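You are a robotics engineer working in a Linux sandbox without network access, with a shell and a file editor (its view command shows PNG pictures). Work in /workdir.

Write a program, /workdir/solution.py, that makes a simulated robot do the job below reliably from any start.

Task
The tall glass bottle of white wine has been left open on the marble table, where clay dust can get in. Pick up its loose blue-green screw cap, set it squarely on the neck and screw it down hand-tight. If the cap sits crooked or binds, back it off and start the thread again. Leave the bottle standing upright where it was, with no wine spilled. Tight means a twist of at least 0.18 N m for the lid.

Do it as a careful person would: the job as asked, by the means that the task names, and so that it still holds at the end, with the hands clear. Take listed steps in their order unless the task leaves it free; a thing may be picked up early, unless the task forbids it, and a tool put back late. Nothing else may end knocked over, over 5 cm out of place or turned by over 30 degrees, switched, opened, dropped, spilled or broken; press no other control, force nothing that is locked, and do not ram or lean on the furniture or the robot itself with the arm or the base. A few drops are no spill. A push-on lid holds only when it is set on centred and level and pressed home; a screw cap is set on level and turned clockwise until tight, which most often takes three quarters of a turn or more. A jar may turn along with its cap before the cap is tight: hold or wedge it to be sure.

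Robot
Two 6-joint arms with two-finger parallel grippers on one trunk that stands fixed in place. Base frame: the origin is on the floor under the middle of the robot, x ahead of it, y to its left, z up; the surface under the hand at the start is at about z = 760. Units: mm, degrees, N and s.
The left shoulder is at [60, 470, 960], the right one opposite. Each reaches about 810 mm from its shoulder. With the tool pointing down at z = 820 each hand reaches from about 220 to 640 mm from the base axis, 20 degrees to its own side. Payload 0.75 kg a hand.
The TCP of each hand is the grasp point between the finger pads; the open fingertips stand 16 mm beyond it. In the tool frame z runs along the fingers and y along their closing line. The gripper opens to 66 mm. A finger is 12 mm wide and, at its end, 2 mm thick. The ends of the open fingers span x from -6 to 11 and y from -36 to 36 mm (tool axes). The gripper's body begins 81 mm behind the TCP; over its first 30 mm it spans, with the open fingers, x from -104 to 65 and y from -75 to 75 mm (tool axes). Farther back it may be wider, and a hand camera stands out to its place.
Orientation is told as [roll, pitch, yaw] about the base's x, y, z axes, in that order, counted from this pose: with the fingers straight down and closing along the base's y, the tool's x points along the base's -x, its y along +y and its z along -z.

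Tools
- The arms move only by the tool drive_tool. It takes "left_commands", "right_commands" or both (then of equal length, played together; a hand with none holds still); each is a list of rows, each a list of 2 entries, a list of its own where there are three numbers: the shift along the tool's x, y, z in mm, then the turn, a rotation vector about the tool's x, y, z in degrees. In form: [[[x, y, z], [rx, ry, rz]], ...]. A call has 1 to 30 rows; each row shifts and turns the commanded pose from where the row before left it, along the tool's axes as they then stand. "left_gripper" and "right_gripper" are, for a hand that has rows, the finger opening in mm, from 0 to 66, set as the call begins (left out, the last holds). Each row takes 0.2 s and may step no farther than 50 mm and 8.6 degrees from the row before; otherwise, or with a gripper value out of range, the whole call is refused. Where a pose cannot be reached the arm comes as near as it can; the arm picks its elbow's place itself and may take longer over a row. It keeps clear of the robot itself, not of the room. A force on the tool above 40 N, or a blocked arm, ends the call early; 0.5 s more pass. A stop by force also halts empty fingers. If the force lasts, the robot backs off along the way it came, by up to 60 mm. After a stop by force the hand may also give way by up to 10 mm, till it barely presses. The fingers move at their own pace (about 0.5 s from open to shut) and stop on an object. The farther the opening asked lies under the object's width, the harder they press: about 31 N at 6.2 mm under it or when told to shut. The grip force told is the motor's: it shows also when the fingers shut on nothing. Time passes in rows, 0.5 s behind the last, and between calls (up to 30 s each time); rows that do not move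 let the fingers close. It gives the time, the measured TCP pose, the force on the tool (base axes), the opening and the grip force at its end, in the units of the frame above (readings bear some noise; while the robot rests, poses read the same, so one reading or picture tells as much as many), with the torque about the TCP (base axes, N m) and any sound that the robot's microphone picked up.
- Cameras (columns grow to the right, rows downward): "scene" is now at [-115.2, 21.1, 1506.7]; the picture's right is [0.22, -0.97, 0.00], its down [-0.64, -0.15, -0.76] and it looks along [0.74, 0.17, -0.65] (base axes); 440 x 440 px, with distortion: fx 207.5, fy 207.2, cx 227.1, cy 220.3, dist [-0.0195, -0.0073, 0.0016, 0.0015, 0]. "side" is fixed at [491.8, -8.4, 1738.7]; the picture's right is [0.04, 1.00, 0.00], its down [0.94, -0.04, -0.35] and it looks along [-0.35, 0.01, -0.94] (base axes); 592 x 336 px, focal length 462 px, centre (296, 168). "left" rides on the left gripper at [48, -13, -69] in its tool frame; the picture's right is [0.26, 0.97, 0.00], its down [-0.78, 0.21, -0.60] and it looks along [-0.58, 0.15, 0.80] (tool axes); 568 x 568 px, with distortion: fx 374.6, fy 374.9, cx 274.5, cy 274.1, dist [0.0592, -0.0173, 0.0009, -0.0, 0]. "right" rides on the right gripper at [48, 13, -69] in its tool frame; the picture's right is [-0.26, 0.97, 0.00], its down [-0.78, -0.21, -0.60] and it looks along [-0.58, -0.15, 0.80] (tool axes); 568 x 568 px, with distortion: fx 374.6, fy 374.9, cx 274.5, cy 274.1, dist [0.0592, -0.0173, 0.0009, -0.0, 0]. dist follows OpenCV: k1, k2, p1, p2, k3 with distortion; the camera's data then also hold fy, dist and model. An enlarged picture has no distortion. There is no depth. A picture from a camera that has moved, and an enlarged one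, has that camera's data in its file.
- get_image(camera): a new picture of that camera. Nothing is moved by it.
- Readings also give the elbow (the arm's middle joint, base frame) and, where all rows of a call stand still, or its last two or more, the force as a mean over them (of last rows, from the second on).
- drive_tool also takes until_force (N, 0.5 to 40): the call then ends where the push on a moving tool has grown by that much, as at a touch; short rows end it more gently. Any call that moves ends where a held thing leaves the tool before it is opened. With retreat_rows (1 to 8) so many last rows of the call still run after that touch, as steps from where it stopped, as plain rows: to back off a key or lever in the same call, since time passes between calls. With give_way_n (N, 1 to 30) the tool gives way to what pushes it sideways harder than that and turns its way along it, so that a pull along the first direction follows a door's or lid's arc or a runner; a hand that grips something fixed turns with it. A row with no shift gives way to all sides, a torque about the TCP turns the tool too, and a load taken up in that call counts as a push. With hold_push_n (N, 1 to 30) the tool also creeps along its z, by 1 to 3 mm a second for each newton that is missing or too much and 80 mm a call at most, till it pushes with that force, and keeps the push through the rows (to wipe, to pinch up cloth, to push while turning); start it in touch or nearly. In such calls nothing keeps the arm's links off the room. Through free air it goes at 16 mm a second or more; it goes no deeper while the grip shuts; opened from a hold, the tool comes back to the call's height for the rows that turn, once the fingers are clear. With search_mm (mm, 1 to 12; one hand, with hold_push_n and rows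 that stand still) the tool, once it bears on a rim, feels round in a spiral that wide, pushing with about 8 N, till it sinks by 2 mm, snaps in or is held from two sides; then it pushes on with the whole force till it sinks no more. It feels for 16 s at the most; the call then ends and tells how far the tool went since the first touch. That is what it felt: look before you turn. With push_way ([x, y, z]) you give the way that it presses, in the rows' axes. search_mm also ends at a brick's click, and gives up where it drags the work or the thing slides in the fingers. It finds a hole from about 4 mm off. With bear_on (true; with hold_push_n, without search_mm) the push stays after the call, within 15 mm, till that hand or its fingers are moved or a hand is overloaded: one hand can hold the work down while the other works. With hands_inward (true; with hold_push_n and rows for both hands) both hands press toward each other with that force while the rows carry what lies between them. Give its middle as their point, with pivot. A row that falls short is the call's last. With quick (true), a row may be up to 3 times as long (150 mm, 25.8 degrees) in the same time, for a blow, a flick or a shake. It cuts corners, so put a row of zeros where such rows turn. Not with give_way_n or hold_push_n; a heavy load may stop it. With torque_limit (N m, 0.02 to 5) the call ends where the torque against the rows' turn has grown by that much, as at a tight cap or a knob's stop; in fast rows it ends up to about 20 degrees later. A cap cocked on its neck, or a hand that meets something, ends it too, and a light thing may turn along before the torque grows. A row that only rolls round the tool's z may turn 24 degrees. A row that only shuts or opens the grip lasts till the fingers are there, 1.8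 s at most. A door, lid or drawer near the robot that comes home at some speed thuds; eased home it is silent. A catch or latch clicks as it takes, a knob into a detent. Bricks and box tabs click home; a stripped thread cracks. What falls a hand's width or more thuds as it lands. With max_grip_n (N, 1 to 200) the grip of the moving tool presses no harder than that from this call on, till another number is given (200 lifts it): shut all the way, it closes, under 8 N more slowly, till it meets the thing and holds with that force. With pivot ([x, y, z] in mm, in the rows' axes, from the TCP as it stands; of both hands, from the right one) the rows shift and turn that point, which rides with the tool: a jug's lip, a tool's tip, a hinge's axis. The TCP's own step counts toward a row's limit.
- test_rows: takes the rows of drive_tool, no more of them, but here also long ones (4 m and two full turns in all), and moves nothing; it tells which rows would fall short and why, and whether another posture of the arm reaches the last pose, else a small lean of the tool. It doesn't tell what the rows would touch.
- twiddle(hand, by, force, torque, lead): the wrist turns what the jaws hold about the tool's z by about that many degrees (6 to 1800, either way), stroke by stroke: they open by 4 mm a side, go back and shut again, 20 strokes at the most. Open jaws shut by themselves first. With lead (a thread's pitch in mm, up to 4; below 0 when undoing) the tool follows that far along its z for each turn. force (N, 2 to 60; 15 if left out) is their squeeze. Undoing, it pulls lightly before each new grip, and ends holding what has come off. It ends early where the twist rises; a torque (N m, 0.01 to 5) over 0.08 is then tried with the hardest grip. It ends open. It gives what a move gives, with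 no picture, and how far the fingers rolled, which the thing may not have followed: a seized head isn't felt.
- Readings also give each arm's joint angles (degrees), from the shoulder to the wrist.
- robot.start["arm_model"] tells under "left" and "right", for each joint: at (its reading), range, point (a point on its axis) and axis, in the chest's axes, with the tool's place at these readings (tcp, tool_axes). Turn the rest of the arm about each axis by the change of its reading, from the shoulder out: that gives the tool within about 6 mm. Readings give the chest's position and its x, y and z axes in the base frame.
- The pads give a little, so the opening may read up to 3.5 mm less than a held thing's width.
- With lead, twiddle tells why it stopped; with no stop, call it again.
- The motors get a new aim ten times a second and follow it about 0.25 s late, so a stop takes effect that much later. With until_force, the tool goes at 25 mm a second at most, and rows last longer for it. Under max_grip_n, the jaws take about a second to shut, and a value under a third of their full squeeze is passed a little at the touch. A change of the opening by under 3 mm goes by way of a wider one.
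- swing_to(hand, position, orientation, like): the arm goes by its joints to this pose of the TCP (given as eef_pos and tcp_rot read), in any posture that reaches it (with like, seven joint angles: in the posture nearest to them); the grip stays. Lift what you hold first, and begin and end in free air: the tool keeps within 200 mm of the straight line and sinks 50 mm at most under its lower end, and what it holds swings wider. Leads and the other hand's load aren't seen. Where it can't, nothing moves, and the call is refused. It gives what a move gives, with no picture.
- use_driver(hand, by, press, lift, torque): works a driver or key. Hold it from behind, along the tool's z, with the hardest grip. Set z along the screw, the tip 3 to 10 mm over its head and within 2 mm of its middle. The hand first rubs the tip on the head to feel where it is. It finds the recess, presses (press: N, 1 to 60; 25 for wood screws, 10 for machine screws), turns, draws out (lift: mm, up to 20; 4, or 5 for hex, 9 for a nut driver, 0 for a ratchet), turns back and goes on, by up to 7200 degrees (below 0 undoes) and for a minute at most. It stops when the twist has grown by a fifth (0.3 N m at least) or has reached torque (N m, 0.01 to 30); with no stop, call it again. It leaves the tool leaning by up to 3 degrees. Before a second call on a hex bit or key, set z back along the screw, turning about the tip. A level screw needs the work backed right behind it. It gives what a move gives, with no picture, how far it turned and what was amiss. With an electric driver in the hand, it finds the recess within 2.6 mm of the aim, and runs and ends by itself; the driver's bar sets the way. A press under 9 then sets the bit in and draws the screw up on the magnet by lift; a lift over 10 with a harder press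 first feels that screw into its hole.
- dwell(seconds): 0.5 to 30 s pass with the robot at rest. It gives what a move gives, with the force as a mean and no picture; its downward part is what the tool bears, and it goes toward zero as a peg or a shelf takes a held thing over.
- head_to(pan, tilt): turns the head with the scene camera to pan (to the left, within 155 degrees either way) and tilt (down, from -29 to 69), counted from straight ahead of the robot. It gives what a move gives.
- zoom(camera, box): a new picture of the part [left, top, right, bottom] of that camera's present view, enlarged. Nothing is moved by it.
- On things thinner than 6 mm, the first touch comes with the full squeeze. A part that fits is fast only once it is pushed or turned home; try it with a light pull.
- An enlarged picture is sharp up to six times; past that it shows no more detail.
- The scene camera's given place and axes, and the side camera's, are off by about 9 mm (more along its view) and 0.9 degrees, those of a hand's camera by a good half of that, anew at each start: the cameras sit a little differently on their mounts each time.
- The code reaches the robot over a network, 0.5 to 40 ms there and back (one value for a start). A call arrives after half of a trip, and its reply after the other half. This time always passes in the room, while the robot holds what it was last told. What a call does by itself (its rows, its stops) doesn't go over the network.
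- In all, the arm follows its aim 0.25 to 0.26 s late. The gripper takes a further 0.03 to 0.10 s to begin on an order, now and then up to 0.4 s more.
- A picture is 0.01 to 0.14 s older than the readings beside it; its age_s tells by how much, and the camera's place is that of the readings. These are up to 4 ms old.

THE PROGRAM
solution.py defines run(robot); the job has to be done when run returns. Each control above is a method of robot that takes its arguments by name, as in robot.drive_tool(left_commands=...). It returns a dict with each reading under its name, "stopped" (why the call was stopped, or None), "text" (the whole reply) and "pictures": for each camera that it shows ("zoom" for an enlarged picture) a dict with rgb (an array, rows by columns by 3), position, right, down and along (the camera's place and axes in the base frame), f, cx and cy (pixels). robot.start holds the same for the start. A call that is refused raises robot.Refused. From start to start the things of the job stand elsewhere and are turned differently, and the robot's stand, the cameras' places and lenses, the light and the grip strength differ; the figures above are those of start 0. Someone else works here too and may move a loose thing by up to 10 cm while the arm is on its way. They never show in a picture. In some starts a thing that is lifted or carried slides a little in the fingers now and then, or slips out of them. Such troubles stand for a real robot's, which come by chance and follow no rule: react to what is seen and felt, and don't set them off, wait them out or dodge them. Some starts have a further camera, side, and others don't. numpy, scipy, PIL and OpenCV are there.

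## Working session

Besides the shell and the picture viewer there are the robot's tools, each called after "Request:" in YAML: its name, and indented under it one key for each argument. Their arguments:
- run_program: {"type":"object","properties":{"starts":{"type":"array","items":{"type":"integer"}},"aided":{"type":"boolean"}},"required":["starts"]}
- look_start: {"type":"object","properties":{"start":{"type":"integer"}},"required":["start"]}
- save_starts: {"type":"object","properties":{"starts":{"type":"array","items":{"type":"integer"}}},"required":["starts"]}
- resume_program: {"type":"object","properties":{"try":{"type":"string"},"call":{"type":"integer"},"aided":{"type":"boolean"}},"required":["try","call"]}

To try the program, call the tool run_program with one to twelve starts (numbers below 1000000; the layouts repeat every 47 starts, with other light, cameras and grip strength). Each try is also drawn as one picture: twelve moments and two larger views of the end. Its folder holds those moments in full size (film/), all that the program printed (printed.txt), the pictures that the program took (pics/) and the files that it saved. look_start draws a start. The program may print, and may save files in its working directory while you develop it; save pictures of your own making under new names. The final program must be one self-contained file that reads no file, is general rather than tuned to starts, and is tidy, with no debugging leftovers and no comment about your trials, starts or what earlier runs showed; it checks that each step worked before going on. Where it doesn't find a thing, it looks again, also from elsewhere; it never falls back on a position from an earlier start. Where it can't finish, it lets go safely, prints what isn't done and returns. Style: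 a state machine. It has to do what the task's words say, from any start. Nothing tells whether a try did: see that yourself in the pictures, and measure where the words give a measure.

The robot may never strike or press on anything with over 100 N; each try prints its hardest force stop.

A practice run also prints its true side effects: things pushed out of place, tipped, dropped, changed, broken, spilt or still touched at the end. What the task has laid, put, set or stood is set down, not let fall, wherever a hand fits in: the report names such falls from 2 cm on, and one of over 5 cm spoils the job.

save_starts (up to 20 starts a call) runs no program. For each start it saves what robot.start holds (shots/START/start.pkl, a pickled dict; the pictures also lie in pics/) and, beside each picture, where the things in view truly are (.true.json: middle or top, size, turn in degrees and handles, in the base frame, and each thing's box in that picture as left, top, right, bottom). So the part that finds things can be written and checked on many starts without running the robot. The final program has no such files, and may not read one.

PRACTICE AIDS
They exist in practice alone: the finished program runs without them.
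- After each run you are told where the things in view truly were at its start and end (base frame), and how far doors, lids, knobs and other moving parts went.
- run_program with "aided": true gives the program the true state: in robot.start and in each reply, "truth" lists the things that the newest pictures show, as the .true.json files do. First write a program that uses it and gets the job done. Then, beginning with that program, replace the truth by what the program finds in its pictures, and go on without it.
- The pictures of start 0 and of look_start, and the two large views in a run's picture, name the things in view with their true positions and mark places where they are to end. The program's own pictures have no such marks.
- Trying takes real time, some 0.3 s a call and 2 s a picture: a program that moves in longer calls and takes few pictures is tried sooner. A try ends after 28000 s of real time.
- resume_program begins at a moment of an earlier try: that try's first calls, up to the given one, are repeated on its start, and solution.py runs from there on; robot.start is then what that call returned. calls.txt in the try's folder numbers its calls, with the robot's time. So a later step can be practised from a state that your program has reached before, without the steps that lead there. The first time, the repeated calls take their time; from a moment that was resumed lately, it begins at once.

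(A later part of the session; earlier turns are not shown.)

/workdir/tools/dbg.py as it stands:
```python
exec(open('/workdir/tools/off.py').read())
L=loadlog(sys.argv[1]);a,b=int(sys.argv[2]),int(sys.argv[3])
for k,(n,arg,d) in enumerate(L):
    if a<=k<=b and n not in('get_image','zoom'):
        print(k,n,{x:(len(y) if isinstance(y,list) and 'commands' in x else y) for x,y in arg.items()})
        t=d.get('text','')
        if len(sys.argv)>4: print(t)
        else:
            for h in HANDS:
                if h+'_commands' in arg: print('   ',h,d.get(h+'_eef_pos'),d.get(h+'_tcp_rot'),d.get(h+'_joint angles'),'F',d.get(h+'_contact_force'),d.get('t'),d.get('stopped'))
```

Request:
run_program:
  starts: [95,96,97,98,101,102]
  aided: true

```text
start 95: the program ran to its end; ended at 178 s after 192 calls; force stops 0; side effects: none; picture: runs/021_start95/film.png
truly, at the start (base frame, mm): white wine bottle middle [395.0, 4.0, 908.0], turned -171.0 degrees; lid middle [370.0, -70.0, 772.0], turned 180.0 degrees; stirring stick middle [579.0, -80.0, 853.0], turned -177.0 degrees
truly, at the end (base frame, mm): white wine bottle middle [396.0, 3.0, 908.0], turned -171.0 degrees; lid middle [396.0, 3.0, 1047.0], turned -67.0 degrees; glaze jar lid middle [580.0, 70.0, 844.0], turned -90.0 degrees; glaze jar middle [580.0, 70.0, 804.0], turned -90.0 degrees; stirring stick middle [579.0, -80.0, 853.0], turned -177.0 degrees; glaze brush middle [571.0, -70.0, 854.0], turned -174.0 degrees; bisque tile middle [550.0, 220.0, 764.0], turned -176.0 degrees; brush beaker middle [600.0, -70.0, 808.0], turned 180.0 degrees; round paintbrush middle [715.0, 165.0, 827.0], turned 175.0 degrees; round-end wooden modelling tool middle [725.0, 161.0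, 832.0], turned -159.0 degrees; small round sponge middle [560.0, 360.0, 774.0]; pointed wooden modelling tool middle [721.0, 214.0, 842.0], turned -153.0 degrees; wedge-end wooden modelling tool middle [738.0, 164.0, 837.0], turned 177.0 degrees; banding wheel top middle [610.0, -290.0, 817.0], turned to 0.0 degrees (shut 0.0, open 360.0); pointed wooden modelling tool middle [731.0, 209.0, 833.0], turned -173.0 degrees; round paintbrush middle [666.0, 332.0, 847.0], turned -148.0 degrees
truly, parts that move: small spray bottle trigger turns from 0 (shut) to 20 (open) degrees: -0 at the start, -0 to -0 on the way, -0 at the end; banding wheel top turns from 0 (shut) to 360 (open) degrees: 0 at the start, 0 to 0 on the way, 0 at the end
 B([394 3 908.0] yaw -171 tilt 0 ) C([326 -41 1124.0] yaw 153 tilt 1 )
[54] hover 32.1 t=45 [ 0.6  0.  -2.1  0.3 -0.2  0.1] B([394 3 908.0] yaw -171 tilt 0 ) C([389 5 1092.0] yaw 153 tilt 0 )
[58] hover 32.1 t=48 [-0.4 -0.6  0.9  0.3 -0.6 -0. ] B([395 3 908.0] yaw -171 tilt 0 ) C([389 7 1089.0] yaw 178 tilt 1 )
[70] hover 32.1 t=56 [ 0.1 -0.6 -2.5 -0.1  0.1 -0.2] B([395 2 908.0] yaw -171 tilt 0 ) C([387 7 1092.0] yaw -157 tilt 1 )
[73] hover 32.1 t=57 [-0.1 -0.7  0.3 -0.  -0.1 -0.2] B([395 2 908.0] yaw -171 tilt 0 ) C([387 7 1076.0] yaw -157 tilt 1 )
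[87] down [7.2, 5.2, 4.3, 2.9, 0.8, -0.3, -4.0, -7.4, -10.4, -13.6, -17.4, -17.6, -17.9, -17.9] t=67 [-1.  -1.3 17.9 -1.1  0.   0.5] B([396 3 908.0] yaw -171 tilt 0 ) C([396 2 1051.0] yaw -158 tilt 0 )
[91] released t=70  B([395 2 908.0] yaw -171 tilt 0 ) C([396 1 1051.0] yaw -158 tilt 0 )
dry [0.2  0.12 0.07 0.02 0.07 0.07 0.14]
[112] stroke 49 total 49 G 33.0 ex [0.02 0.03 0.04 0.05 0.01 0.12 0.08] w 31.8 [31.8 31.8 32.  31.7 32.2 31.6 31.6] hz [-0.16 -0.14 -0.09  0.01  0.07  0.01 -0.08] t=91  B([395 2 908.0] yaw -171 tilt 1 ) C([394 0 1050.0] yaw 153 tilt 1 )
[125] stroke 49 total 99 G 32.7 ex [ 0.02  0.05  0.05  0.08 -0.02  0.11  0.04] w 31.8 [31.8 31.8 31.8 31.8 31.8 31.8 31.8] hz [-0.09  0.03 -0.08 -0.08  0.05 -0.06  0.01] t=105  B([395 2 908.0] yaw -171 tilt 0 ) C([395 1 1050.0] yaw 105 tilt 1 )
[138] stroke 49 total 148 G 32.5 ex [0.02 0.05 0.03 0.04 0.01 0.06 0.05] w 31.8 [31.7 31.7 31.7 31.7 31.7 31.7 31.7] hz [-0.13 -0.08 -0.09 -0.03  0.08  0.04 -0.03] t=120  B([395 2 908.0] yaw -171 tilt 0 ) C([395 1 1049.0] yaw 57 tilt 0 )
[151] stroke 49 total 197 G 33.0 ex [-0.02  0.07  0.04  0.01 -0.01  0.11  0.08] w 31.6 [31.6 31.6 31.6 31.6 31.6 31.6 31.6] hz [ 0.04  0.02 -0.08 -0.11  0.01  0.08  0.03] t=135  B([395 2 908.0] yaw -171 tilt 0 ) C([395 1 1049.0] yaw 8 tilt 0 )
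[164] stroke 49 total 247 G 33.0 ex [-0.02  0.04 -0.01  0.04  0.05  0.08  0.1 ] w 31.4 [31.4 31.4 31.4 31.4 31.4 31.4 31.4] hz [-0.13  0.01 -0.07 -0.08  0.07  0.01 -0.05] t=150  B([395 2 908.0] yaw -171 tilt 0 ) C([394 1 1048.0] yaw -41 tilt 0 )
[173] stroke 21 total 268 G 33.4 ex [0.15 0.26 0.34] w 31.6 [31.6 31.6 31.6] hz [-0.14 -0.18 -0.24] t=161  B([396 3 908.0] yaw -171 tilt 0 ) C([397 3 1048.0] yaw -62 tilt 0 )
[180] stroke 7 total 275 G 32.9 ex [0.31] w 31.9 [32.] hz [-0.27] t=168  B([396 3 908.0] yaw -171 tilt 0 ) C([397 3 1048.0] yaw -67 tilt 0 )
[192] end t=178  B([396 3 908.0] yaw -171 tilt 0 ) C([396 3 1047.0] yaw -67 tilt 0 )

start 96: the program ran to its end; ended at 174 s after 188 calls; force stops 0; side effects: none; picture: runs/021_start96/film.png
truly, at the start (base frame, mm): white wine bottle middle [408.0, 55.0, 908.0], turned 3.0 degrees; lid middle [370.0, -20.0, 772.0], turned -180.0 degrees; unfired clay tile middle [450.0, -535.0, 765.0], turned 174.0 degrees; calliper leg middle [329.0, -647.0, 766.0], turned to 0.0 degrees (shut 0.0, open 60.0); calliper wing nut middle [255.0, -670.0, 774.0], turned to 0.0 degrees (shut 0.0, open 180.0); glaze jar lid middle [580.0, 120.0, 844.0], turned -90.0 degrees
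truly, at the end (base frame, mm): white wine bottle middle [410.0, 54.0, 908.0], turned 3.0 degrees; lid middle [410.0, 54.0, 1048.0], turned -49.0 degrees; glaze jar lid middle [580.0, 120.0, 844.0], turned -90.0 degrees; glaze jar middle [580.0, 120.0, 804.0], turned -90.0 degrees; stirring stick middle [579.0, -30.0, 853.0], turned -177.0 degrees; glaze brush middle [571.0, -20.0, 854.0], turned -174.0 degrees; brush beaker middle [600.0, -20.0, 808.0], turned -180.0 degrees; bisque tile middle [550.0, 270.0, 764.0], turned -176.0 degrees; round paintbrush middle [715.0, 216.0, 827.0], turned 175.0 degrees; round-end wooden modelling tool middle [725.0, 211.0, 832.0], turned -159.0 degrees; banding wheel top middle [610.0, -240.0, 817.0], turned to 0.0 degrees (shut 0.0, open 360.0); pointed wooden modelling tool middle [721.0, 264.0, 842.0], turned -153.0 degrees; wedge-end wooden modelling tool middle [738.0, 214.0, 837.0], turned 177.0 degrees; small round sponge middle [560.0, 410.0, 774.0]; pointed wooden modelling tool middle [731.0, 259.0, 833.0], turned -173.0 degrees; mop paintbrush middle [700.0, 329.0, 829.0], turned -162.0 degrees
truly, parts that move: calliper leg turns from 0 (shut) to 60 (open) degrees: 0 at the start, 0 to 0 on the way, 0 at the end; calliper wing nut turns from 0 (shut) to 180 (open) degrees: 0 at the start, 0 to 0 on the way, 0 at the end; banding wheel top turns from 0 (shut) to 360 (open) degrees: 0 at the start, 0 to 0 on the way, 0 at the end; small spray bottle trigger turns from 0 (shut) to 20 (open) degrees: -0 at the start, -0 to -0 on the way, -0 at the end
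 hold 27.4 t=43 [ 0.1 -0.3 -0.9  0.3  0.  -0. ] B([409 55 908.0] yaw 3 tilt 0 ) C([346 18 1104.0] yaw 163 tilt 4 )
[58] hover 31.6 t=47 [-1.5 -0.4  6.7  0.7 -0.4  0.1] B([409 55 908.0] yaw 3 tilt 0 ) C([406 58 1085.0] yaw 163 tilt 3 )
[61] hover 31.6 t=49 [-1.3 -4.2 22.2  2.8 -0.9  0. ] B([409 55 908.0] yaw 3 tilt 0 ) C([406 61 1070.0] yaw -172 tilt 4 )
[65] hover 31.6 t=52 [-0.2 -0.4 -1.   0.7  0.  -0.3] B([409 55 908.0] yaw 3 tilt 0 ) C([405 57 1093.0] yaw -147 tilt 2 )
[70] hover 31.6 t=54 [-1.4 -0.8  8.4  0.9 -0.4  0.2] B([409 55 908.0] yaw 3 tilt 0 ) C([407 58 1071.0] yaw -147 tilt 2 )
[81] down [2.4, 0.5, -0.2, -3.7, -5.2, -6.8, -12.7, -16.9, -17.0, -16.8, -16.8] t=62 [ 0.4  2.1 16.8 -0.9 -0.1  0.5] B([409 54 908.0] yaw 2 tilt 0 ) C([409 53 1051.0] yaw -147 tilt 0 )
[85] released t=66  B([409 54 908.0] yaw 2 tilt 0 ) C([410 54 1051.0] yaw -147 tilt 0 )
dry [ 0.21  0.17  0.1   0.01 -0.01  0.2   0.21]
[106] stroke 50 total 50 G 31.5 ex [0.03 0.04 0.01 0.02 0.03 0.03 0.05] w 31.3 [31.3 31.3 31.3 31.3 31.3 31.3 31.3] hz [-0.1  -0.13 -0.11 -0.08  0.04  0.08 -0.06] t=85  B([409 54 908.0] yaw 2 tilt 0 ) C([410 53 1050.0] yaw 164 tilt 0 )
[119] stroke 50 total 99 G 31.0 ex [0.01 0.   0.03 0.07 0.15 0.02 0.04] w 31.2 [31.1 31.1 31.1 31.1 31.1 31.1 31.1] hz [-0.03 -0.17  0.06 -0.1   0.08  0.07 -0.04] t=100  B([410 54 908.0] yaw 3 tilt 0 ) C([410 53 1050.0] yaw 115 tilt 0 )
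[132] stroke 50 total 149 G 30.8 ex [ 0.    0.03 -0.01  0.01  0.15  0.01  0.04] w 31.4 [31.4 31.4 31.4 31.4 31.4 31.4 31.4] hz [ 0.05 -0.09 -0.04  0.01  0.08  0.11  0.11] t=114  B([409 53 908.0] yaw 2 tilt 0 ) C([409 52 1049.0] yaw 65 tilt 1 )
[145] stroke 50 total 199 G 31.5 ex [0.02 0.   0.01 0.04 0.12 0.01 0.02] w 31.8 [31.8 31.8 31.8 31.8 31.8 31.8 31.8] hz [-0.02  0.06  0.02 -0.05  0.15  0.08  0.09] t=128  B([409 53 908.0] yaw 2 tilt 0 ) C([409 53 1048.0] yaw 15 tilt 0 )
[159] stroke 50 total 248 G 30.4 ex [ 0.    0.03  0.01  0.06  0.13 -0.04  0.11] w 31.7 [31.7 31.6 31.6 31.6 31.6 31.6 31.6] hz [ 0.01 -0.03  0.02 -0.17  0.11  0.08 -0.11] t=144  B([409 53 908.0] yaw 2 tilt 0 ) C([409 53 1048.0] yaw -34 tilt 0 )
[168] stroke 15 total 263 G 30.6 ex [0.22 0.31] w 31.8 [31.8 31.9] hz [-0.1  -0.28] t=155  B([410 54 908.0] yaw 3 tilt 0 ) C([410 53 1048.0] yaw -48 tilt 0 )
[176] stroke 7 total 270 G 31.1 ex [0.3] w 31.9 [31.6] hz [-0.26] t=163  B([410 54 908.0] yaw 3 tilt 0 ) C([410 54 1048.0] yaw -49 tilt 0 )
[188] end t=174  B([410 54 908.0] yaw 3 tilt 0 ) C([410 54 1048.0] yaw -49 tilt 0 )

start 97: the program ran to its end; ended at 178 s after 191 calls; force stops 0; side effects: none; picture: runs/021_start97/film.png
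truly, at the start (base frame, mm): white wine bottle middle [428.0, 33.0, 908.0], turned -36.0 degrees; lid middle [370.0, -70.0, 772.0], turned 180.0 degrees; glaze jar lid middle [580.0, 70.0, 844.0], turned -90.0 degrees; stirring stick middle [579.0, -80.0, 853.0], turned -177.0 degrees
truly, at the end (base frame, mm): white wine bottle middle [429.0, 32.0, 908.0], turned -36.0 degrees; lid middle [429.0, 32.0, 1048.0], turned -61.0 degrees; glaze jar lid middle [580.0, 70.0, 844.0], turned -90.0 degrees; glaze jar middle [580.0, 70.0, 804.0], turned -90.0 degrees; glaze brush middle [571.0, -70.0, 854.0], turned -174.0 degrees; stirring stick middle [579.0, -80.0, 853.0], turned -177.0 degrees; bisque tile middle [550.0, 220.0, 764.0], turned -176.0 degrees; brush beaker middle [600.0, -70.0, 808.0], turned 180.0 degrees; round paintbrush middle [715.0, 165.0, 827.0], turned 175.0 degrees; round-end wooden modelling tool middle [725.0, 161.0, 832.0], turned -159.0 degrees; pointed wooden modelling tool middle [721.0, 214.0, 842.0], turned -153.0 degrees; small round sponge middle [560.0, 360.0, 774.0]; wedge-end wooden modelling tool middle [738.0, 164.0, 837.0], turned 177.0 degrees; round paintbrush middle [666.0, 332.0, 847.0], turned -148.0 degrees; mop paintbrush middle [700.0, 278.0, 829.0], turned -162.0 degrees; pointed wooden modelling tool middle [731.0, 209.0, 833.0], turned -173.0 degrees
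truly, parts that move: banding wheel top turns from 0 (shut) to 360 (open) degrees: 0 at the start, 0 to 0 on the way, 0 at the end; small spray bottle trigger turns from 0 (shut) to 20 (open) degrees: -0 at the start, -0 to -0 on the way, -0 at the end
28 33 908.0] yaw -36 tilt 0 ) C([364 -3 1124.0] yaw 157 tilt 1 )
[60] hover 31.6 t=50 [-0.3  0.3  0.8  0.4 -0.4  0. ] B([428 32 908.0] yaw -36 tilt 0 ) C([429 34 1088.0] yaw 156 tilt 1 )
[64] hover 31.6 t=53 [-0.8 -0.5  2.   0.4 -0.5 -0.4] B([429 32 908.0] yaw -36 tilt 0 ) C([430 35 1087.0] yaw -178 tilt 0 )
[71] hover 31.6 t=58 [-0.3 -0.5  2.2  0.2 -0.2 -0.1] B([429 32 908.0] yaw -36 tilt 0 ) C([430 35 1086.0] yaw -154 tilt 0 )
[77] hover 31.6 t=61 [-1.6 -0.2  3.1  0.4 -0.4  0.1] B([429 32 908.0] yaw -36 tilt 0 ) C([431 35 1073.0] yaw -154 tilt 0 )
[90] down [4.8, 2.5, 1.5, -1.5, -1.2, -2.0, -6.5, -10.4, -13.1, -17.0, -17.0, -17.0, -17.2] t=71 [ 1.6  0.8 17.2 -1.   0.4  0.2] B([428 31 908.0] yaw -36 tilt 1 ) C([428 30 1051.0] yaw -154 tilt 1 )
[94] released t=73  B([429 32 908.0] yaw -36 tilt 0 ) C([429 30 1051.0] yaw -154 tilt 0 )
dry [0.19 0.13 0.09 0.02 0.04 0.13 0.18]
[115] stroke 49 total 49 G 33.1 ex [0.04 0.08 0.02 0.03 0.05 0.04 0.04] w 31.5 [31.5 31.5 31.5 31.5 31.5 31.5 31.5] hz [-0.04  0.04  0.06  0.04  0.13 -0.12  0.  ] t=94  B([428 31 908.0] yaw -36 tilt 0 ) C([428 30 1050.0] yaw 157 tilt 1 )
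[127] stroke 49 total 98 G 33.1 ex [-0.03  0.05  0.05  0.06  0.07  0.05  0.04] w 31.4 [31.4 31.4 31.4 31.4 31.4 31.4 31.4] hz [-0.15 -0.07 -0.07  0.05 -0.03  0.04  0.06] t=108  B([429 32 908.0] yaw -36 tilt 0 ) C([429 31 1050.0] yaw 108 tilt 0 )
[139] stroke 49 total 147 G 33.2 ex [0.01 0.02 0.01 0.02 0.07 0.06 0.03] w 31.6 [31.6 31.6 31.3 31.3 31.3 31.3 31.3] hz [-0.17 -0.05  0.    0.01 -0.01  0.    0.04] t=122  B([429 31 908.0] yaw -36 tilt 0 ) C([429 30 1049.0] yaw 57 tilt 0 )
[151] stroke 49 total 197 G 33.1 ex [ 0.    0.08  0.03 -0.01  0.12  0.    0.  ] w 31.2 [31.2 31.2 31.2 31.2 31.2 31.2 31.2] hz [-0.01 -0.13 -0.05 -0.07  0.13 -0.07 -0.08] t=137  B([429 31 908.0] yaw -36 tilt 0 ) C([429 31 1048.0] yaw 5 tilt 0 )
[164] stroke 50 total 246 G 33.2 ex [0.01 0.07 0.05 0.01 0.07 0.06 0.17] w 31.6 [31.4 31.4 31.4 31.4 31.4 31.4 31.4] hz [-0.06  0.04 -0.11 -0.01  0.02  0.01 -0.16] t=152  B([428 31 908.0] yaw -36 tilt 0 ) C([428 30 1048.0] yaw -45 tilt 0 )
[171] stroke 14 total 260 G 32.9 ex [0.25 0.34] w 31.6 [31.6 31.5] hz [-0.28 -0.28] t=160  B([430 32 908.0] yaw -36 tilt 0 ) C([431 33 1048.0] yaw -59 tilt 0 )
[179] stroke 14 total 274 G 31.4 ex [0.24 0.38] w 31.9 [31.6 31.4] hz [-0.19 -0.13] t=168  B([429 32 908.0] yaw -36 tilt 0 ) C([429 32 1048.0] yaw -61 tilt 0 )
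[191] end t=178  B([429 32 908.0] yaw -36 tilt 0 ) C([429 32 1048.0] yaw -61 tilt 0 )

start 98: the program ran to its end; ended at 200 s after 222 calls; force stops 0; side effects: none; picture: runs/021_start98/film.png
truly, at the start (base frame, mm): white wine bottle middle [402.0, 67.0, 908.0], turned 128.0 degrees; lid middle [370.0, -120.0, 772.0], turned 180.0 degrees; stirring stick middle [579.0, -130.0, 853.0], turned -177.0 degrees; glaze jar lid middle [580.0, 20.0, 844.0], turned -90.0 degrees
truly, at the end (base frame, mm): white wine bottle middle [401.0, 68.0, 908.0], turned 125.0 degrees; lid middle [401.0, 68.0, 1048.0], turned -54.0 degrees; glaze jar lid middle [580.0, 20.0, 844.0], turned -90.0 degrees; bisque tile middle [550.0, 170.0, 764.0], turned -176.0 degrees; glaze jar middle [580.0, 20.0, 804.0], turned -90.0 degrees; small round sponge middle [560.0, 310.0, 774.0]; stirring stick middle [579.0, -130.0, 853.0], turned -177.0 degrees; glaze brush middle [571.0, -120.0, 854.0], turned -174.0 degrees; round paintbrush middle [666.0, 282.0, 847.0], turned -148.0 degrees; mop paintbrush middle [700.0, 228.0, 829.0], turned -162.0 degrees; filbert paintbrush middle [682.0, 295.0, 858.0], turned -141.0 degrees; round paintbrush middle [715.0, 115.0, 827.0], turned 175.0 degrees; pointed wooden modelling tool middle [721.0, 164.0, 842.0], turned -153.0 degrees; flat paintbrush middle [709.0, 234.0, 834.0], turned -163.0 degrees; flat paintbrush middle [691.0, 289.0, 830.0], turned -144.0 degrees; detail paintbrush middle [715.0, 241.0, 849.0], turned -125.0 degrees
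truly, parts that move: small spray bottle trigger turns from 0 (shut) to 20 (open) degrees: -0 at the start, -0 to -0 on the way, -0 at the end; banding wheel top turns from 0 (shut) to 360 (open) degrees: 0 at the start, 0 to 0 on the way, 0 at the end
 2 )
[72] hover 31.3 t=58 [-1.4 -0.5  6.   1.2 -0.9 -0. ] B([402 68 908.0] yaw 127 tilt 0 ) C([395 73 1083.0] yaw -175 tilt 2 )
[82] hover 31.3 t=65 [ 0.4 -0.5  2.1  0.3 -0.2 -0.3] B([402 68 908.0] yaw 127 tilt 0 ) C([393 72 1086.0] yaw -149 tilt 2 )
[89] hover 31.3 t=68 [ 0.1  0.5  5.   0.8 -0.6 -0. ] B([402 68 908.0] yaw 127 tilt 0 ) C([393 71 1070.0] yaw -149 tilt 3 )
[105] down [7.3, 7.7, 7.9, 9.3, 19.5, 17.7, 15.7, 15.6, 15.8, 9.7, 2.1, 0.1, 0.1, 0.0, 0.0, -0.0] t=81 [ 0.5  0.1  0.  -0.7  0.1  0.3] B([401 68 908.0] yaw 127 tilt 0 ) C([402 69 1068.0] yaw -149 tilt 1 )
[118] down [18.5, 14.7, 7.9, -0.7, -6.2, -16.9, -17.7, -17.7, -17.8, -17.7] t=90 [ 0.1 -0.  17.7 -0.9  0.2  0.3] B([402 68 908.0] yaw 126 tilt 0 ) C([401 69 1051.0] yaw -150 tilt 0 )
[122] released t=92  B([402 68 908.0] yaw 126 tilt 0 ) C([401 69 1051.0] yaw -150 tilt 0 )
dry [ 0.13  0.1   0.04 -0.02 -0.06  0.11  0.17]
[143] stroke 50 total 50 G 30.0 ex [0.04 0.01 0.02 0.08 0.18 0.06 0.01] w 31.4 [31.4 31.4 31.4 31.4 31.4 31.4 31.4] hz [-0.05  0.04 -0.1   0.1   0.07  0.03 -0.15] t=113  B([401 68 908.0] yaw 126 tilt 0 ) C([401 69 1050.0] yaw 161 tilt 0 )
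[156] stroke 50 total 99 G 30.3 ex [-0.02  0.04  0.04  0.06  0.18  0.11  0.13] w 31.2 [31.2 31.2 31.2 31.2 31.2 31.2 31.2] hz [ 0.07  0.08 -0.09  0.09 -0.11 -0.02  0.06] t=128  B([401 68 908.0] yaw 126 tilt 0 ) C([400 68 1050.0] yaw 111 tilt 0 )
[169] stroke 50 total 149 G 30.1 ex [ 0.05  0.06 -0.11  0.06  0.21  0.07  0.01] w 31.7 [31.7 31.7 31.7 31.7 31.7 31.7 31.7] hz [ 0.03 -0.11  0.08  0.06  0.03 -0.14  0.09] t=143  B([401 68 908.0] yaw 126 tilt 0 ) C([400 68 1049.0] yaw 62 tilt 0 )
[182] stroke 49 total 198 G 30.0 ex [0.07 0.03 0.01 0.06 0.18 0.08 0.04] w 31.6 [31.6 31.6 31.6 31.6 31.6 31.6 31.6] hz [ 0.   -0.05  0.01  0.06 -0.13  0.02  0.17] t=158  B([401 68 908.0] yaw 126 tilt 0 ) C([400 68 1048.0] yaw 11 tilt 0 )
[195] stroke 50 total 248 G 30.0 ex [0.04 0.06 0.04 0.07 0.23 0.08 0.18] w 31.6 [31.6 31.6 31.6 31.6 31.6 31.6 31.6] hz [ 0.05  0.01  0.    0.05  0.18 -0.1   0.09] t=172  B([400 68 908.0] yaw 125 tilt 0 ) C([400 67 1048.0] yaw -39 tilt 0 )
[203] stroke 14 total 262 G 29.9 ex [0.21 0.32] w 31.6 [31.4 31.4] hz [-0.04 -0.21] t=182  B([401 69 908.0] yaw 125 tilt 0 ) C([402 69 1048.0] yaw -53 tilt 0 )
[210] stroke 7 total 269 G 30.3 ex [0.31] w 31.8 [31.5] hz [-0.15] t=189  B([402 69 908.0] yaw 125 tilt 0 ) C([402 70 1048.0] yaw -54 tilt 0 )
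[222] end t=200  B([401 68 908.0] yaw 125 tilt 0 ) C([401 68 1048.0] yaw -54 tilt 0 )

start 101: the program ran to its end; ended at 221 s after 217 calls; force stops 1, the hardest at 40 N; side effects: none; picture: runs/021_start101/film.png
truly, at the start (base frame, mm): white wine bottle middle [391.0, 165.0, 908.0], turned -20.0 degrees; unfired clay tile middle [450.0, -535.0, 765.0], turned 174.0 degrees; calliper leg middle [329.0, -647.0, 766.0], turned to 0.0 degrees (shut 0.0, open 60.0); calliper wing nut middle [255.0, -670.0, 774.0], turned to 0.0 degrees (shut 0.0, open 180.0); glaze jar lid middle [580.0, 120.0, 844.0], turned -90.0 degrees
truly, at the end (base frame, mm): white wine bottle middle [390.0, 164.0, 908.0], turned -25.0 degrees; lid middle [390.0, 164.0, 1047.0], turned -94.0 degrees; glaze jar lid middle [580.0, 120.0, 844.0], turned -90.0 degrees; glaze jar middle [580.0, 120.0, 804.0], turned -90.0 degrees; glaze brush middle [571.0, -20.0, 854.0], turned -174.0 degrees; stirring stick middle [579.0, -30.0, 853.0], turned -177.0 degrees; brush beaker middle [600.0, -20.0, 808.0], turned -180.0 degrees; bisque tile middle [550.0, 270.0, 764.0], turned -176.0 degrees; round paintbrush middle [715.0, 216.0, 827.0], turned 175.0 degrees; round-end wooden modelling tool middle [725.0, 211.0, 832.0], turned -159.0 degrees; small round sponge middle [560.0, 410.0, 774.0]; pointed wooden modelling tool middle [721.0, 264.0, 842.0], turned -153.0 degrees; wedge-end wooden modelling tool middle [738.0, 214.0, 837.0], turned 177.0 degrees; pointed wooden modelling tool middle [731.0, 259.0, 833.0], turned -173.0 degrees; round paintbrush middle [666.0, 382.0, 847.0], turned -148.0 degrees; tool mug middle [730.0, 247.0, 800.0], turned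 64.0 degrees
truly, parts that move: calliper leg turns from 0 (shut) to 60 (open) degrees: 0 at the start, 0 to 0 on the way, 0 at the end; calliper wing nut turns from 0 (shut) to 180 (open) degrees: 0 at the start, 0 to 0 on the way, 0 at the end; banding wheel top turns from 0 (shut) to 360 (open) degrees: 0 at the start, 0 to 0 on the way, 0 at the end; small spray bottle trigger turns from 0 (shut) to 20 (open) degrees: -0 at the start, -0 to -0 on the way, -0 at the end
-20 tilt 0 ) C([397 168 1103.0] yaw 144 tilt 10 )
[68] hover 31.0 t=62 [-0.6  0.2  0.2 -0.2 -0.2 -0.1] B([391 165 908.0] yaw -20 tilt 0 ) C([395 165 1105.0] yaw 169 tilt 11 )
[78] hover 31.0 t=70 [-0.1  0.2  2.   0.1 -0.2 -0.2] B([391 165 908.0] yaw -20 tilt 0 ) C([392 163 1104.0] yaw -166 tilt 11 )
[81] hover 31.0 t=71 [ 0.2  0.2 -1.8  0.2 -0.5  0.1] B([391 165 908.0] yaw -20 tilt 0 ) C([392 163 1094.0] yaw -166 tilt 10 )
[105] down [20.7, 18.5, 16.9, 14.8, 13.3, 9.8, 9.4, 8.7, 8.7, 6.9, 6.7, 6.6, 5.3, 3.6, 2.3, 0.3, -1.0, -6.1, -8.5, -10.3, -14.4, -17.9, -18.3, -18.7] t=89 [-2.4  0.7 18.7  0.6  0.9 -0.1] B([392 165 908.0] yaw -20 tilt 0 ) C([392 164 1052.0] yaw -165 tilt 5 )
[109] released t=92  B([392 165 908.0] yaw -20 tilt 0 ) C([392 165 1051.0] yaw -164 tilt 0 )
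dry [0.06 0.01 0.12 0.13 0.13 0.16 0.18]
[131] stroke 50 total 50 G 27.6 ex [ 0.03 -0.02  0.03  0.13  0.11  0.05  0.09] w 27.1 [27.1 27.1 27.1 27.1 27.1 27.1 27.1] hz [-0.07  0.03 -0.06 -0.04 -0.08 -0.08 -0.03] t=116  B([391 166 908.0] yaw -20 tilt 0 ) C([392 166 1050.0] yaw 146 tilt 0 )
[144] stroke 50 total 101 G 27.9 ex [0.07 0.05 0.   0.   0.07 0.08 0.07] w 26.5 [26.5 26.5 26.5 26.5 26.5 26.5 26.5] hz [ 0.03  0.02 -0.04  0.08 -0.07  0.02  0.01] t=132  B([391 166 908.0] yaw -20 tilt 0 ) C([392 166 1050.0] yaw 96 tilt 0 )
[159] stroke 51 total 151 G 28.2 ex [0.05 0.03 0.03 0.   0.11 0.06 0.03] w 26.3 [26.3 26.3 26.3 26.2 26.2 26.2 26.2] hz [ 0.03  0.01 -0.11 -0.08 -0.03 -0.12 -0.1 ] t=151  B([391 166 908.0] yaw -20 tilt 0 ) C([391 167 1049.0] yaw 44 tilt 0 )
[173] stroke 50 total 201 G 27.4 ex [0.05 0.03 0.03 0.09 0.11 0.08 0.1 ] w 26.3 [26.5 26.5 26.5 26.4 26.4 26.4 26.4] hz [ 0.03 -0.04 -0.05 -0.06 -0.08 -0.08 -0.09] t=169  B([391 166 908.0] yaw -21 tilt 0 ) C([391 166 1048.0] yaw -9 tilt 0 )
[186] stroke 50 total 252 G 27.8 ex [ 0.01  0.04 -0.03  0.07  0.07  0.06  0.07] w 26.6 [26.5 26.5 26.4 26.4 26.4 26.4 26.4] hz [ 0.02  0.   -0.09 -0.14 -0.02 -0.06 -0.01] t=185  B([391 166 908.0] yaw -21 tilt 0 ) C([391 166 1048.0] yaw -60 tilt 0 )
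[196] stroke 29 total 281 G 27.8 ex [0.12 0.19 0.28 0.36] w 26.8 [26.8 26.3 26.3 26.6] hz [-0.05 -0.21 -0.41 -0.4 ] t=199  B([391 166 908.0] yaw -21 tilt 0 ) C([391 166 1048.0] yaw -87 tilt 0 )
[205] stroke 23 total 304 G 28.1 ex [0.29 0.11 0.57] w 26.2 [26.2 26.1 25.7] hz [-0.28 -0.12 -0.49] t=210  B([389 166 908.0] yaw -25 tilt 1 ) C([388 167 1048.0] yaw -94 tilt 1 )
[217] end t=221  B([390 164 908.0] yaw -25 tilt 0 ) C([390 164 1047.0] yaw -94 tilt 0 )

start 102: the program ran to its end; ended at 194 s after 196 calls; force stops 0; side effects: none; picture: runs/021_start102/film.png
truly, at the start (base frame, mm): white wine bottle middle [393.0, 91.0, 908.0], turned -106.0 degrees
truly, at the end (base frame, mm): white wine bottle middle [393.0, 93.0, 908.0], turned -109.0 degrees; lid middle [393.0, 93.0, 1047.0], turned -77.0 degrees; glaze jar lid middle [580.0, 20.0, 844.0], turned -90.0 degrees; glaze jar middle [580.0, 20.0, 804.0], turned -90.0 degrees; glaze brush middle [571.0, -120.0, 854.0], turned -174.0 degrees; stirring stick middle [579.0, -130.0, 853.0], turned -177.0 degrees; bisque tile middle [550.0, 170.0, 764.0], turned -176.0 degrees; brush beaker middle [600.0, -120.0, 808.0], turned -180.0 degrees; round paintbrush middle [715.0, 116.0, 827.0], turned 175.0 degrees; small round sponge middle [560.0, 310.0, 774.0]; round-end wooden modelling tool middle [725.0, 111.0, 832.0], turned -159.0 degrees; pointed wooden modelling tool middle [721.0, 164.0, 842.0], turned -153.0 degrees; round paintbrush middle [666.0, 282.0, 847.0], turned -148.0 degrees; wedge-end wooden modelling tool middle [738.0, 114.0, 837.0], turned 177.0 degrees; mop paintbrush middle [700.0, 229.0, 829.0], turned -162.0 degrees; pointed wooden modelling tool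 middle [731.0, 159.0, 833.0], turned -173.0 degrees
truly, parts that move: small spray bottle trigger turns from 0 (shut) to 20 (open) degrees: -0 at the start, -0 to -0 on the way, -0 at the end; banding wheel top turns from 0 (shut) to 360 (open) degrees: 0 at the start, 0 to 0 on the way, 0 at the end
C([382 165 1122.0] yaw 145 tilt 2 )
[63] hover 32.1 t=57 [ 1.   0.1 -2.  -0.  -0.3  0.1] B([392 92 908.0] yaw -106 tilt 1 ) C([393 91 1098.0] yaw 145 tilt 2 )
[67] hover 32.1 t=60 [-0.5  0.6  1.4 -0.6 -0.4 -0.4] B([392 92 908.0] yaw -106 tilt 1 ) C([396 92 1095.0] yaw 170 tilt 1 )
[72] hover 32.1 t=64 [-0.9 -0.2 -2.5  0.1  0.2 -0.3] B([392 93 908.0] yaw -106 tilt 1 ) C([398 94 1098.0] yaw -165 tilt 2 )
[75] hover 32.1 t=65 [-0.   0.3 -1.7  0.2 -0.1 -0.2] B([392 93 908.0] yaw -106 tilt 1 ) C([397 94 1084.0] yaw -165 tilt 2 )
[88] down [8.4, 5.9, 1.1, -2.5, -4.9, -8.6, -13.6, -15.2, -15.6, -18.2, -18.2, -18.2, -18.0] t=74 [-0.7 -0.8 18.   0.7  0.8  0.4] B([392 93 908.0] yaw -106 tilt 1 ) C([392 94 1051.0] yaw -164 tilt 1 )
[92] released t=77  B([392 93 908.0] yaw -106 tilt 1 ) C([392 94 1051.0] yaw -164 tilt 1 )
dry [0.17 0.11 0.05 0.06 0.13 0.19 0.21]
[114] stroke 49 total 49 G 30.1 ex [0.06 0.03 0.   0.06 0.12 0.01 0.09] w 32.0 [31.9 31.9 31.9 31.9 31.9 31.9 31.9] hz [-0.04 -0.02 -0.08 -0.16 -0.06 -0.03 -0.12] t=100  B([392 93 908.0] yaw -106 tilt 1 ) C([391 95 1050.0] yaw 148 tilt 1 )
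[127] stroke 49 total 97 G 29.8 ex [0.02 0.07 0.01 0.06 0.06 0.04 0.06] w 31.8 [31.4 31.4 31.4 31.5 31.5 31.5 31.8] hz [-0.01 -0.1  -0.1  -0.14 -0.03 -0.11 -0.07] t=116  B([392 93 908.0] yaw -106 tilt 1 ) C([390 95 1050.0] yaw 99 tilt 1 )
[140] stroke 49 total 146 G 30.1 ex [ 0.04  0.07 -0.02  0.04  0.08  0.07  0.04] w 31.4 [31.4 31.4 31.4 31.4 31.4 31.4 31.4] hz [-0.02  0.08  0.   -0.08 -0.05 -0.06 -0.07] t=131  B([392 93 908.0] yaw -106 tilt 1 ) C([391 94 1049.0] yaw 50 tilt 1 )
[154] stroke 49 total 195 G 30.4 ex [0.05 0.04 0.01 0.03 0.05 0.03 0.04] w 31.6 [31.2 31.2 31.2 31.2 31.2 31.2 31.2] hz [ 0.04 -0.12 -0.08 -0.11 -0.15 -0.05 -0.02] t=148  B([391 94 908.0] yaw -106 tilt 1 ) C([390 95 1049.0] yaw 0 tilt 1 )
[167] stroke 49 total 244 G 30.2 ex [ 0.03  0.05 -0.02  0.06  0.08  0.08  0.16] w 31.5 [31.5 31.5 31.5 31.5 31.5 31.5 31.5] hz [ 0.07  0.    0.07 -0.13  0.    0.01 -0.14] t=163  B([392 94 908.0] yaw -106 tilt 0 ) C([391 94 1048.0] yaw -50 tilt 0 )
[177] stroke 29 total 273 G 30.0 ex [0.2  0.29 0.27 0.46] w 31.7 [31.6 31.6 31.6 31.7] hz [-0.08 -0.25 -0.33 -0.46] t=176  B([393 93 908.0] yaw -109 tilt 0 ) C([393 93 1048.0] yaw -77 tilt 0 )
[184] stroke 8 total 280 G 29.7 ex [0.37] w 31.4 [31.8] hz [-0.38] t=184  B([394 93 908.0] yaw -109 tilt 0 ) C([394 92 1048.0] yaw -78 tilt 0 )
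[196] end t=194  B([393 93 908.0] yaw -109 tilt 0 ) C([393 93 1047.0] yaw -77 tilt 0 )
```

```bash
cd /workdir && for s in 101 96 98; do echo == $s; head -16 runs/021_start$s/printed.txt | tail -15 | cut -c1-200; done; python3 tools/dbg.py 021_start96 44 72
```

```text
== 101
Plan(capper='left', lean=45, stroke=(np.float64(-27.639553088505103), np.float64(-77.6395530885051)), holder='right', hold_way=62.486962806821246, hold_lean=90, merit=np.float64(61.99999999999999))
   vias 1
[30] prepick t=26  B([391 165 908.0] yaw -20 tilt 0 ) C([370 -20 772.0] yaw -180 tilt 0 )
[32] near t=28 [-0.4 -0.6 -0.6 -0.5  0.4 -0.2] B([391 165 908.0] yaw -20 tilt 0 ) C([370 -20 772.0] yaw -180 tilt 0 )
[43] at t=36 [-0.9  1.4 -2.2  0.4  0.2  0.1] B([391 165 908.0] yaw -20 tilt 0 ) C([370 -20 772.0] yaw -180 tilt 0 )
[45] shut 31.4 t=37  B([391 165 908.0] yaw -20 tilt 0 ) C([375 -13 786.0] yaw -174 tilt 12 )
[48] lift 31.2 t=40  B([391 165 908.0] yaw -20 tilt 0 ) C([322 13 849.0] yaw -176 tilt 12 )
   vias 1
[50] standby 31.1 t=46  B([391 165 908.0] yaw -20 tilt 0 ) C([383 242 1130.0] yaw 144 tilt 9 )
[52] prehold t=50  B([391 165 908.0] yaw -20 tilt 0 ) C([383 242 1131.0] yaw 144 tilt 9 )
[56] hold 36.2 t=54 [-1.   0.1 10.4  1.1 -0.5 -0.1] B([391 165 908.0] yaw -20 tilt 0 ) C([383 243 1132.0] yaw 144 tilt 9 )
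[63] hover 31.1 t=59 [-0.5 -0.2  2.3 -0.2 -0.3 -0.3] B([391 165 908.0] yaw -20 tilt 0 ) C([397 168 1103.0] yaw 144 tilt 10 )
[68] hover 31.0 t=62 [-0.6  0.2  0.2 -0.2 -0.2 -0.1] B([391 165 908.0] yaw -20 tilt 0 ) C([395 165 1105.0] yaw 169 tilt 11 )
[78] hover 31.0 t=70 [-0.1  0.2  2.   0.1 -0.2 -0.2] B([391 165 908.0] yaw -20 tilt 0 ) C([392 163 1104.0] yaw -166 tilt 11 )
[81] hover 31.0 t=71 [ 0.2  0.2 -1.8  0.2 -0.5  0.1] B([391 165 908.0] yaw -20 tilt 0 ) C([392 163 1094.0] yaw -166 tilt 10 )
== 96
Plan(capper='right', lean=45, stroke=(np.float64(86.45117282941496), np.float64(36.451172829414965)), holder='left', hold_way=-49.99533554329207, hold_lean=90, merit=np.float64(56.97313637727204))
[30] prepick t=23  B([408 55 908.0] yaw 3 tilt 0 ) C([370 -20 772.0] yaw -180 tilt 0 )
[34] near t=26 [ 1.  -0.9  1.   0.3 -0.3 -0.2] B([408 55 908.0] yaw 3 tilt 0 ) C([370 -20 772.0] yaw -180 tilt 0 )
[38] at t=28 [ 0.9 -0.2 -0.3 -0.  -0.   0.1] B([408 55 908.0] yaw 3 tilt 0 ) C([370 -20 772.0] yaw -180 tilt 0 )
[40] shut 31.8 t=30  B([408 55 908.0] yaw 3 tilt 0 ) C([368 -17 775.0] yaw -178 tilt 3 )
[43] lift 31.8 t=33  B([408 55 908.0] yaw 3 tilt 0 ) C([338 -66 832.0] yaw -178 tilt 3 )
[45] standby 31.8 t=36  B([408 55 908.0] yaw 3 tilt 0 ) C([347 17 1099.0] yaw 164 tilt 5 )
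   vias 1
[47] prehold t=39  B([408 55 908.0] yaw 3 tilt 0 ) C([347 18 1102.0] yaw 163 tilt 5 )
[51] hold 27.4 t=43 [ 0.1 -0.3 -0.9  0.3  0.  -0. ] B([409 55 908.0] yaw 3 tilt 0 ) C([346 18 1104.0] yaw 163 tilt 4 )
[58] hover 31.6 t=47 [-1.5 -0.4  6.7  0.7 -0.4  0.1] B([409 55 908.0] yaw 3 tilt 0 ) C([406 58 1085.0] yaw 163 tilt 3 )
[61] hover 31.6 t=49 [-1.3 -4.2 22.2  2.8 -0.9  0. ] B([409 55 908.0] yaw 3 tilt 0 ) C([406 61 1070.0] yaw -172 tilt 4 )
[65] hover 31.6 t=52 [-0.2 -0.4 -1.   0.7  0.  -0.3] B([409 55 908.0] yaw 3 tilt 0 ) C([405 57 1093.0] yaw -147 tilt 2 )
[70] hover 31.6 t=54 [-1.4 -0.8  8.4  0.9 -0.4  0.2] B([409 55 908.0] yaw 3 tilt 0 ) C([407 58 1071.0] yaw -147 tilt 2 )
[81] down [2.4, 0.5, -0.2, -3.7, -5.2, -6.8, -12.7, -16.9, -17.0, -16.8, -16.8] t=62 [ 0.4  2.1 16.8 -0.9 -0.1  0.5] B([409 54 908.0] yaw 2 tilt 0 ) C([409 53 1051.0] yaw -147 tilt 0 )
== 98
Plan(capper='right', lean=45, stroke=(np.float64(82.5074157621352), np.float64(32.5074157621352)), holder='left', hold_way=-64.69600429460031, hold_lean=90, merit=np.float64(54.98154697490303))
[30] prepick t=22  B([402 67 908.0] yaw 128 tilt 0 ) C([370 -120 772.0] yaw 180 tilt 0 )
[34] near t=25 [-0.5 -0.4  0.3 -0.2  0.  -0.1] B([402 67 908.0] yaw 128 tilt 0 ) C([370 -120 772.0] yaw 180 tilt 0 )
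[38] at t=28 [-0.3 -0.2  0.4  0.3 -0.2 -0.1] B([402 67 908.0] yaw 128 tilt 0 ) C([370 -120 772.0] yaw 180 tilt 0 )
[40] shut 31.8 t=29  B([402 67 908.0] yaw 128 tilt 0 ) C([366 -116 773.0] yaw 176 tilt 1 )
[43] lift 31.7 t=32  B([402 67 908.0] yaw 128 tilt 0 ) C([327 -158 839.0] yaw 176 tilt 2 )
[45] standby 31.3 t=36  B([402 67 908.0] yaw 128 tilt 0 ) C([330 30 1125.0] yaw 160 tilt 1 )
[48] prehold t=39  B([402 67 908.0] yaw 128 tilt 0 ) C([330 30 1126.0] yaw 160 tilt 1 )
[55] hold 31.6 t=45 [-0.4  0.6  2.9 -0.4 -0.2  0.1] B([403 67 908.0] yaw 127 tilt 0 ) C([330 30 1126.0] yaw 160 tilt 1 )
[68] hover 31.3 t=55 [ 0.6  0.5  4.9  0.8 -0.4  0.1] B([402 68 908.0] yaw 127 tilt 0 ) C([393 72 1085.0] yaw 160 tilt 2 )
[72] hover 31.3 t=58 [-1.4 -0.5  6.   1.2 -0.9 -0. ] B([402 68 908.0] yaw 127 tilt 0 ) C([395 73 1083.0] yaw -175 tilt 2 )
[82] hover 31.3 t=65 [ 0.4 -0.5  2.1  0.3 -0.2 -0.3] B([402 68 908.0] yaw 127 tilt 0 ) C([393 72 1086.0] yaw -149 tilt 2 )
[89] hover 31.3 t=68 [ 0.1  0.5  5.   0.8 -0.6 -0. ] B([402 68 908.0] yaw 127 tilt 0 ) C([393 71 1070.0] yaw -149 tilt 3 )
[105] down [7.3, 7.7, 7.9, 9.3, 19.5, 17.7, 15.7, 15.6, 15.8, 9.7, 2.1, 0.1, 0.1, 0.0, 0.0, -0.0] t=81 [ 0.5  0.1  0.  -0.7  0.1  0.3] B([401 68 908.0] yaw 127 tilt 0 ) C([402 69 1068.0] yaw -149 tilt
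[118] down [18.5, 14.7, 7.9, -0.7, -6.2, -16.9, -17.7, -17.7, -17.8, -17.7] t=90 [ 0.1 -0.  17.7 -0.9  0.2  0.3] B([402 68 908.0] yaw 126 tilt 0 ) C([401 69 1051.0] yaw -150 tilt 0 )
44 drive_tool {'right_commands': 12}
    right [344.7, 16.4, 1109.1] [-4.7, -43.5, 39.5] [67.7, 17.3, 0.0, 68.0, -27.3, 59.7, 36.5] F [0.5, -1.8, -9.3] 35.7 None
46 drive_tool {'left_commands': 14}
    left [363.8, 119.4, 1010.2] [168.8, -88.9, 142.4] [49.4, 6.2, 0.0, 138.6, 0.7, -55.8, -0.7] F [2.7, -4.1, 7.4] 39.0 None
48 drive_tool {'left_commands': 6}
    left [410.3, 64.7, 1005.8] [169.6, -89.4, 141.7] [49.4, 16.1, 0.0, 123.2, 0.9, -49.9, -0.7] F [-8.1, 11.6, 2.9] 40.8 None
49 drive_tool {'left_commands': 1}
    left [411.8, 62.2, 1003.9] [162.8, -89.5, 148.4] [49.5, 16.8, 0.0, 122.6, 1.0, -49.8, -0.8] F [-8.2, 12.4, 2.1] 41.5 None
51 drive_tool {'left_commands': 3, 'left_gripper': 0}
    left [410.9, 60.6, 1003.1] [101.7, -89.4, -150.6] [49.7, 16.8, 0.0, 122.5, 1.0, -49.3, -1.3] F [-7.8, 7.9, 3.5] 43.0 None
52 drive_tool {'right_commands': 5}
    right [399.1, 56.4, 1101.0] [-3.3, -44.9, 38.2] [63.7, 30.8, 0.0, 48.6, -23.8, 61.9, 30.7] F [-11.8, -23.2, -11.8] 44.6 None
53 drive_tool {'right_commands': 1}
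    right [402.4, 57.9, 1100.8] [-2.7, -45.5, 38.0] [63.4, 31.0, 0.0, 48.7, -23.5, 60.8, 30.6] F [5.3, 13.4, 8.6] 45.3 None
54 drive_tool {'right_commands': 1}
    right [402.9, 57.0, 1098.7] [-2.6, -45.4, 37.7] [63.3, 31.0, 0.0, 49.0, -23.5, 60.7, 30.9] F [6.0, 12.3, 7.7] 46.0 None
55 drive_tool {'right_commands': 1}
    right [403.0, 56.7, 1096.3] [-1.9, -45.0, 37.2] [63.1, 31.0, 0.0, 49.3, -22.9, 60.5, 30.9] F [9.1, 20.3, 9.7] 46.7 None
56 drive_tool {'right_commands': 1}
    right [403.2, 56.2, 1095.2] [-2.3, -44.9, 37.4] [63.1, 30.9, 0.0, 49.5, -23.1, 60.6, 30.9] F [12.3, 24.0, 8.8] 47.4 None
59 drive_tool {'right_commands': 6}
    right [404.3, 58.6, 1076.5] [-2.6, -41.4, 62.9] [56.4, 29.8, 0.0, 53.4, 2.1, 55.4, -6.1] F [-4.4, -5.4, -9.5] 49.2 None
62 drive_tool {'right_commands': 6}
    right [404.2, 54.3, 1093.7] [-1.3, -42.0, 86.7] [49.7, 35.3, 0.0, 40.9, 24.2, 69.3, -38.0] F [-20.3, -22.0, -12.6] 51.0 None
63 drive_tool {'right_commands': 1}
    right [405.1, 53.8, 1096.6] [-1.0, -42.5, 87.0] [49.3, 35.5, 0.0, 40.1, 25.1, 69.8, -38.7] F [-9.0, -7.7, -3.1] 51.7 None
66 drive_tool {'right_commands': 1}
    right [407.1, 55.2, 1071.5] [-0.4, -41.6, 86.7] [49.3, 35.4, 0.0, 44.9, 25.6, 66.5, -40.5] F [13.0, 13.1, 13.8] 52.4 None
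67 drive_tool {'right_commands': 2}
    right [407.0, 55.3, 1071.6] [-0.5, -42.1, 86.5] [49.3, 34.9, 0.0, 45.9, 25.9, 65.6, -40.7] F [17.9, 20.0, 9.7] 53.4 None
68 drive_tool {'right_commands': 2}
    right [405.8, 54.3, 1074.2] [-0.5, -42.2, 86.4] [49.3, 34.5, 0.0, 46.2, 25.9, 65.6, -40.6] F [12.6, 13.7, 1.4] 54.3 None
71 drive_tool {'right_commands': 1}
    right [404.9, 53.2, 1073.5] [-0.6, -42.7, 87.2] [49.1, 33.9, 0.0, 47.6, 26.8, 64.8, -42.0] F [21.4, 25.7, 9.8] 55.0 None
72 drive_tool {'right_commands': 1}
    right [407.8, 51.2, 1071.7] [-0.8, -42.7, 86.9] [48.8, 33.7, 0.0, 48.4, 26.9, 64.2, -42.2] F [21.5, 24.3, 9.6] 55.8 None
```

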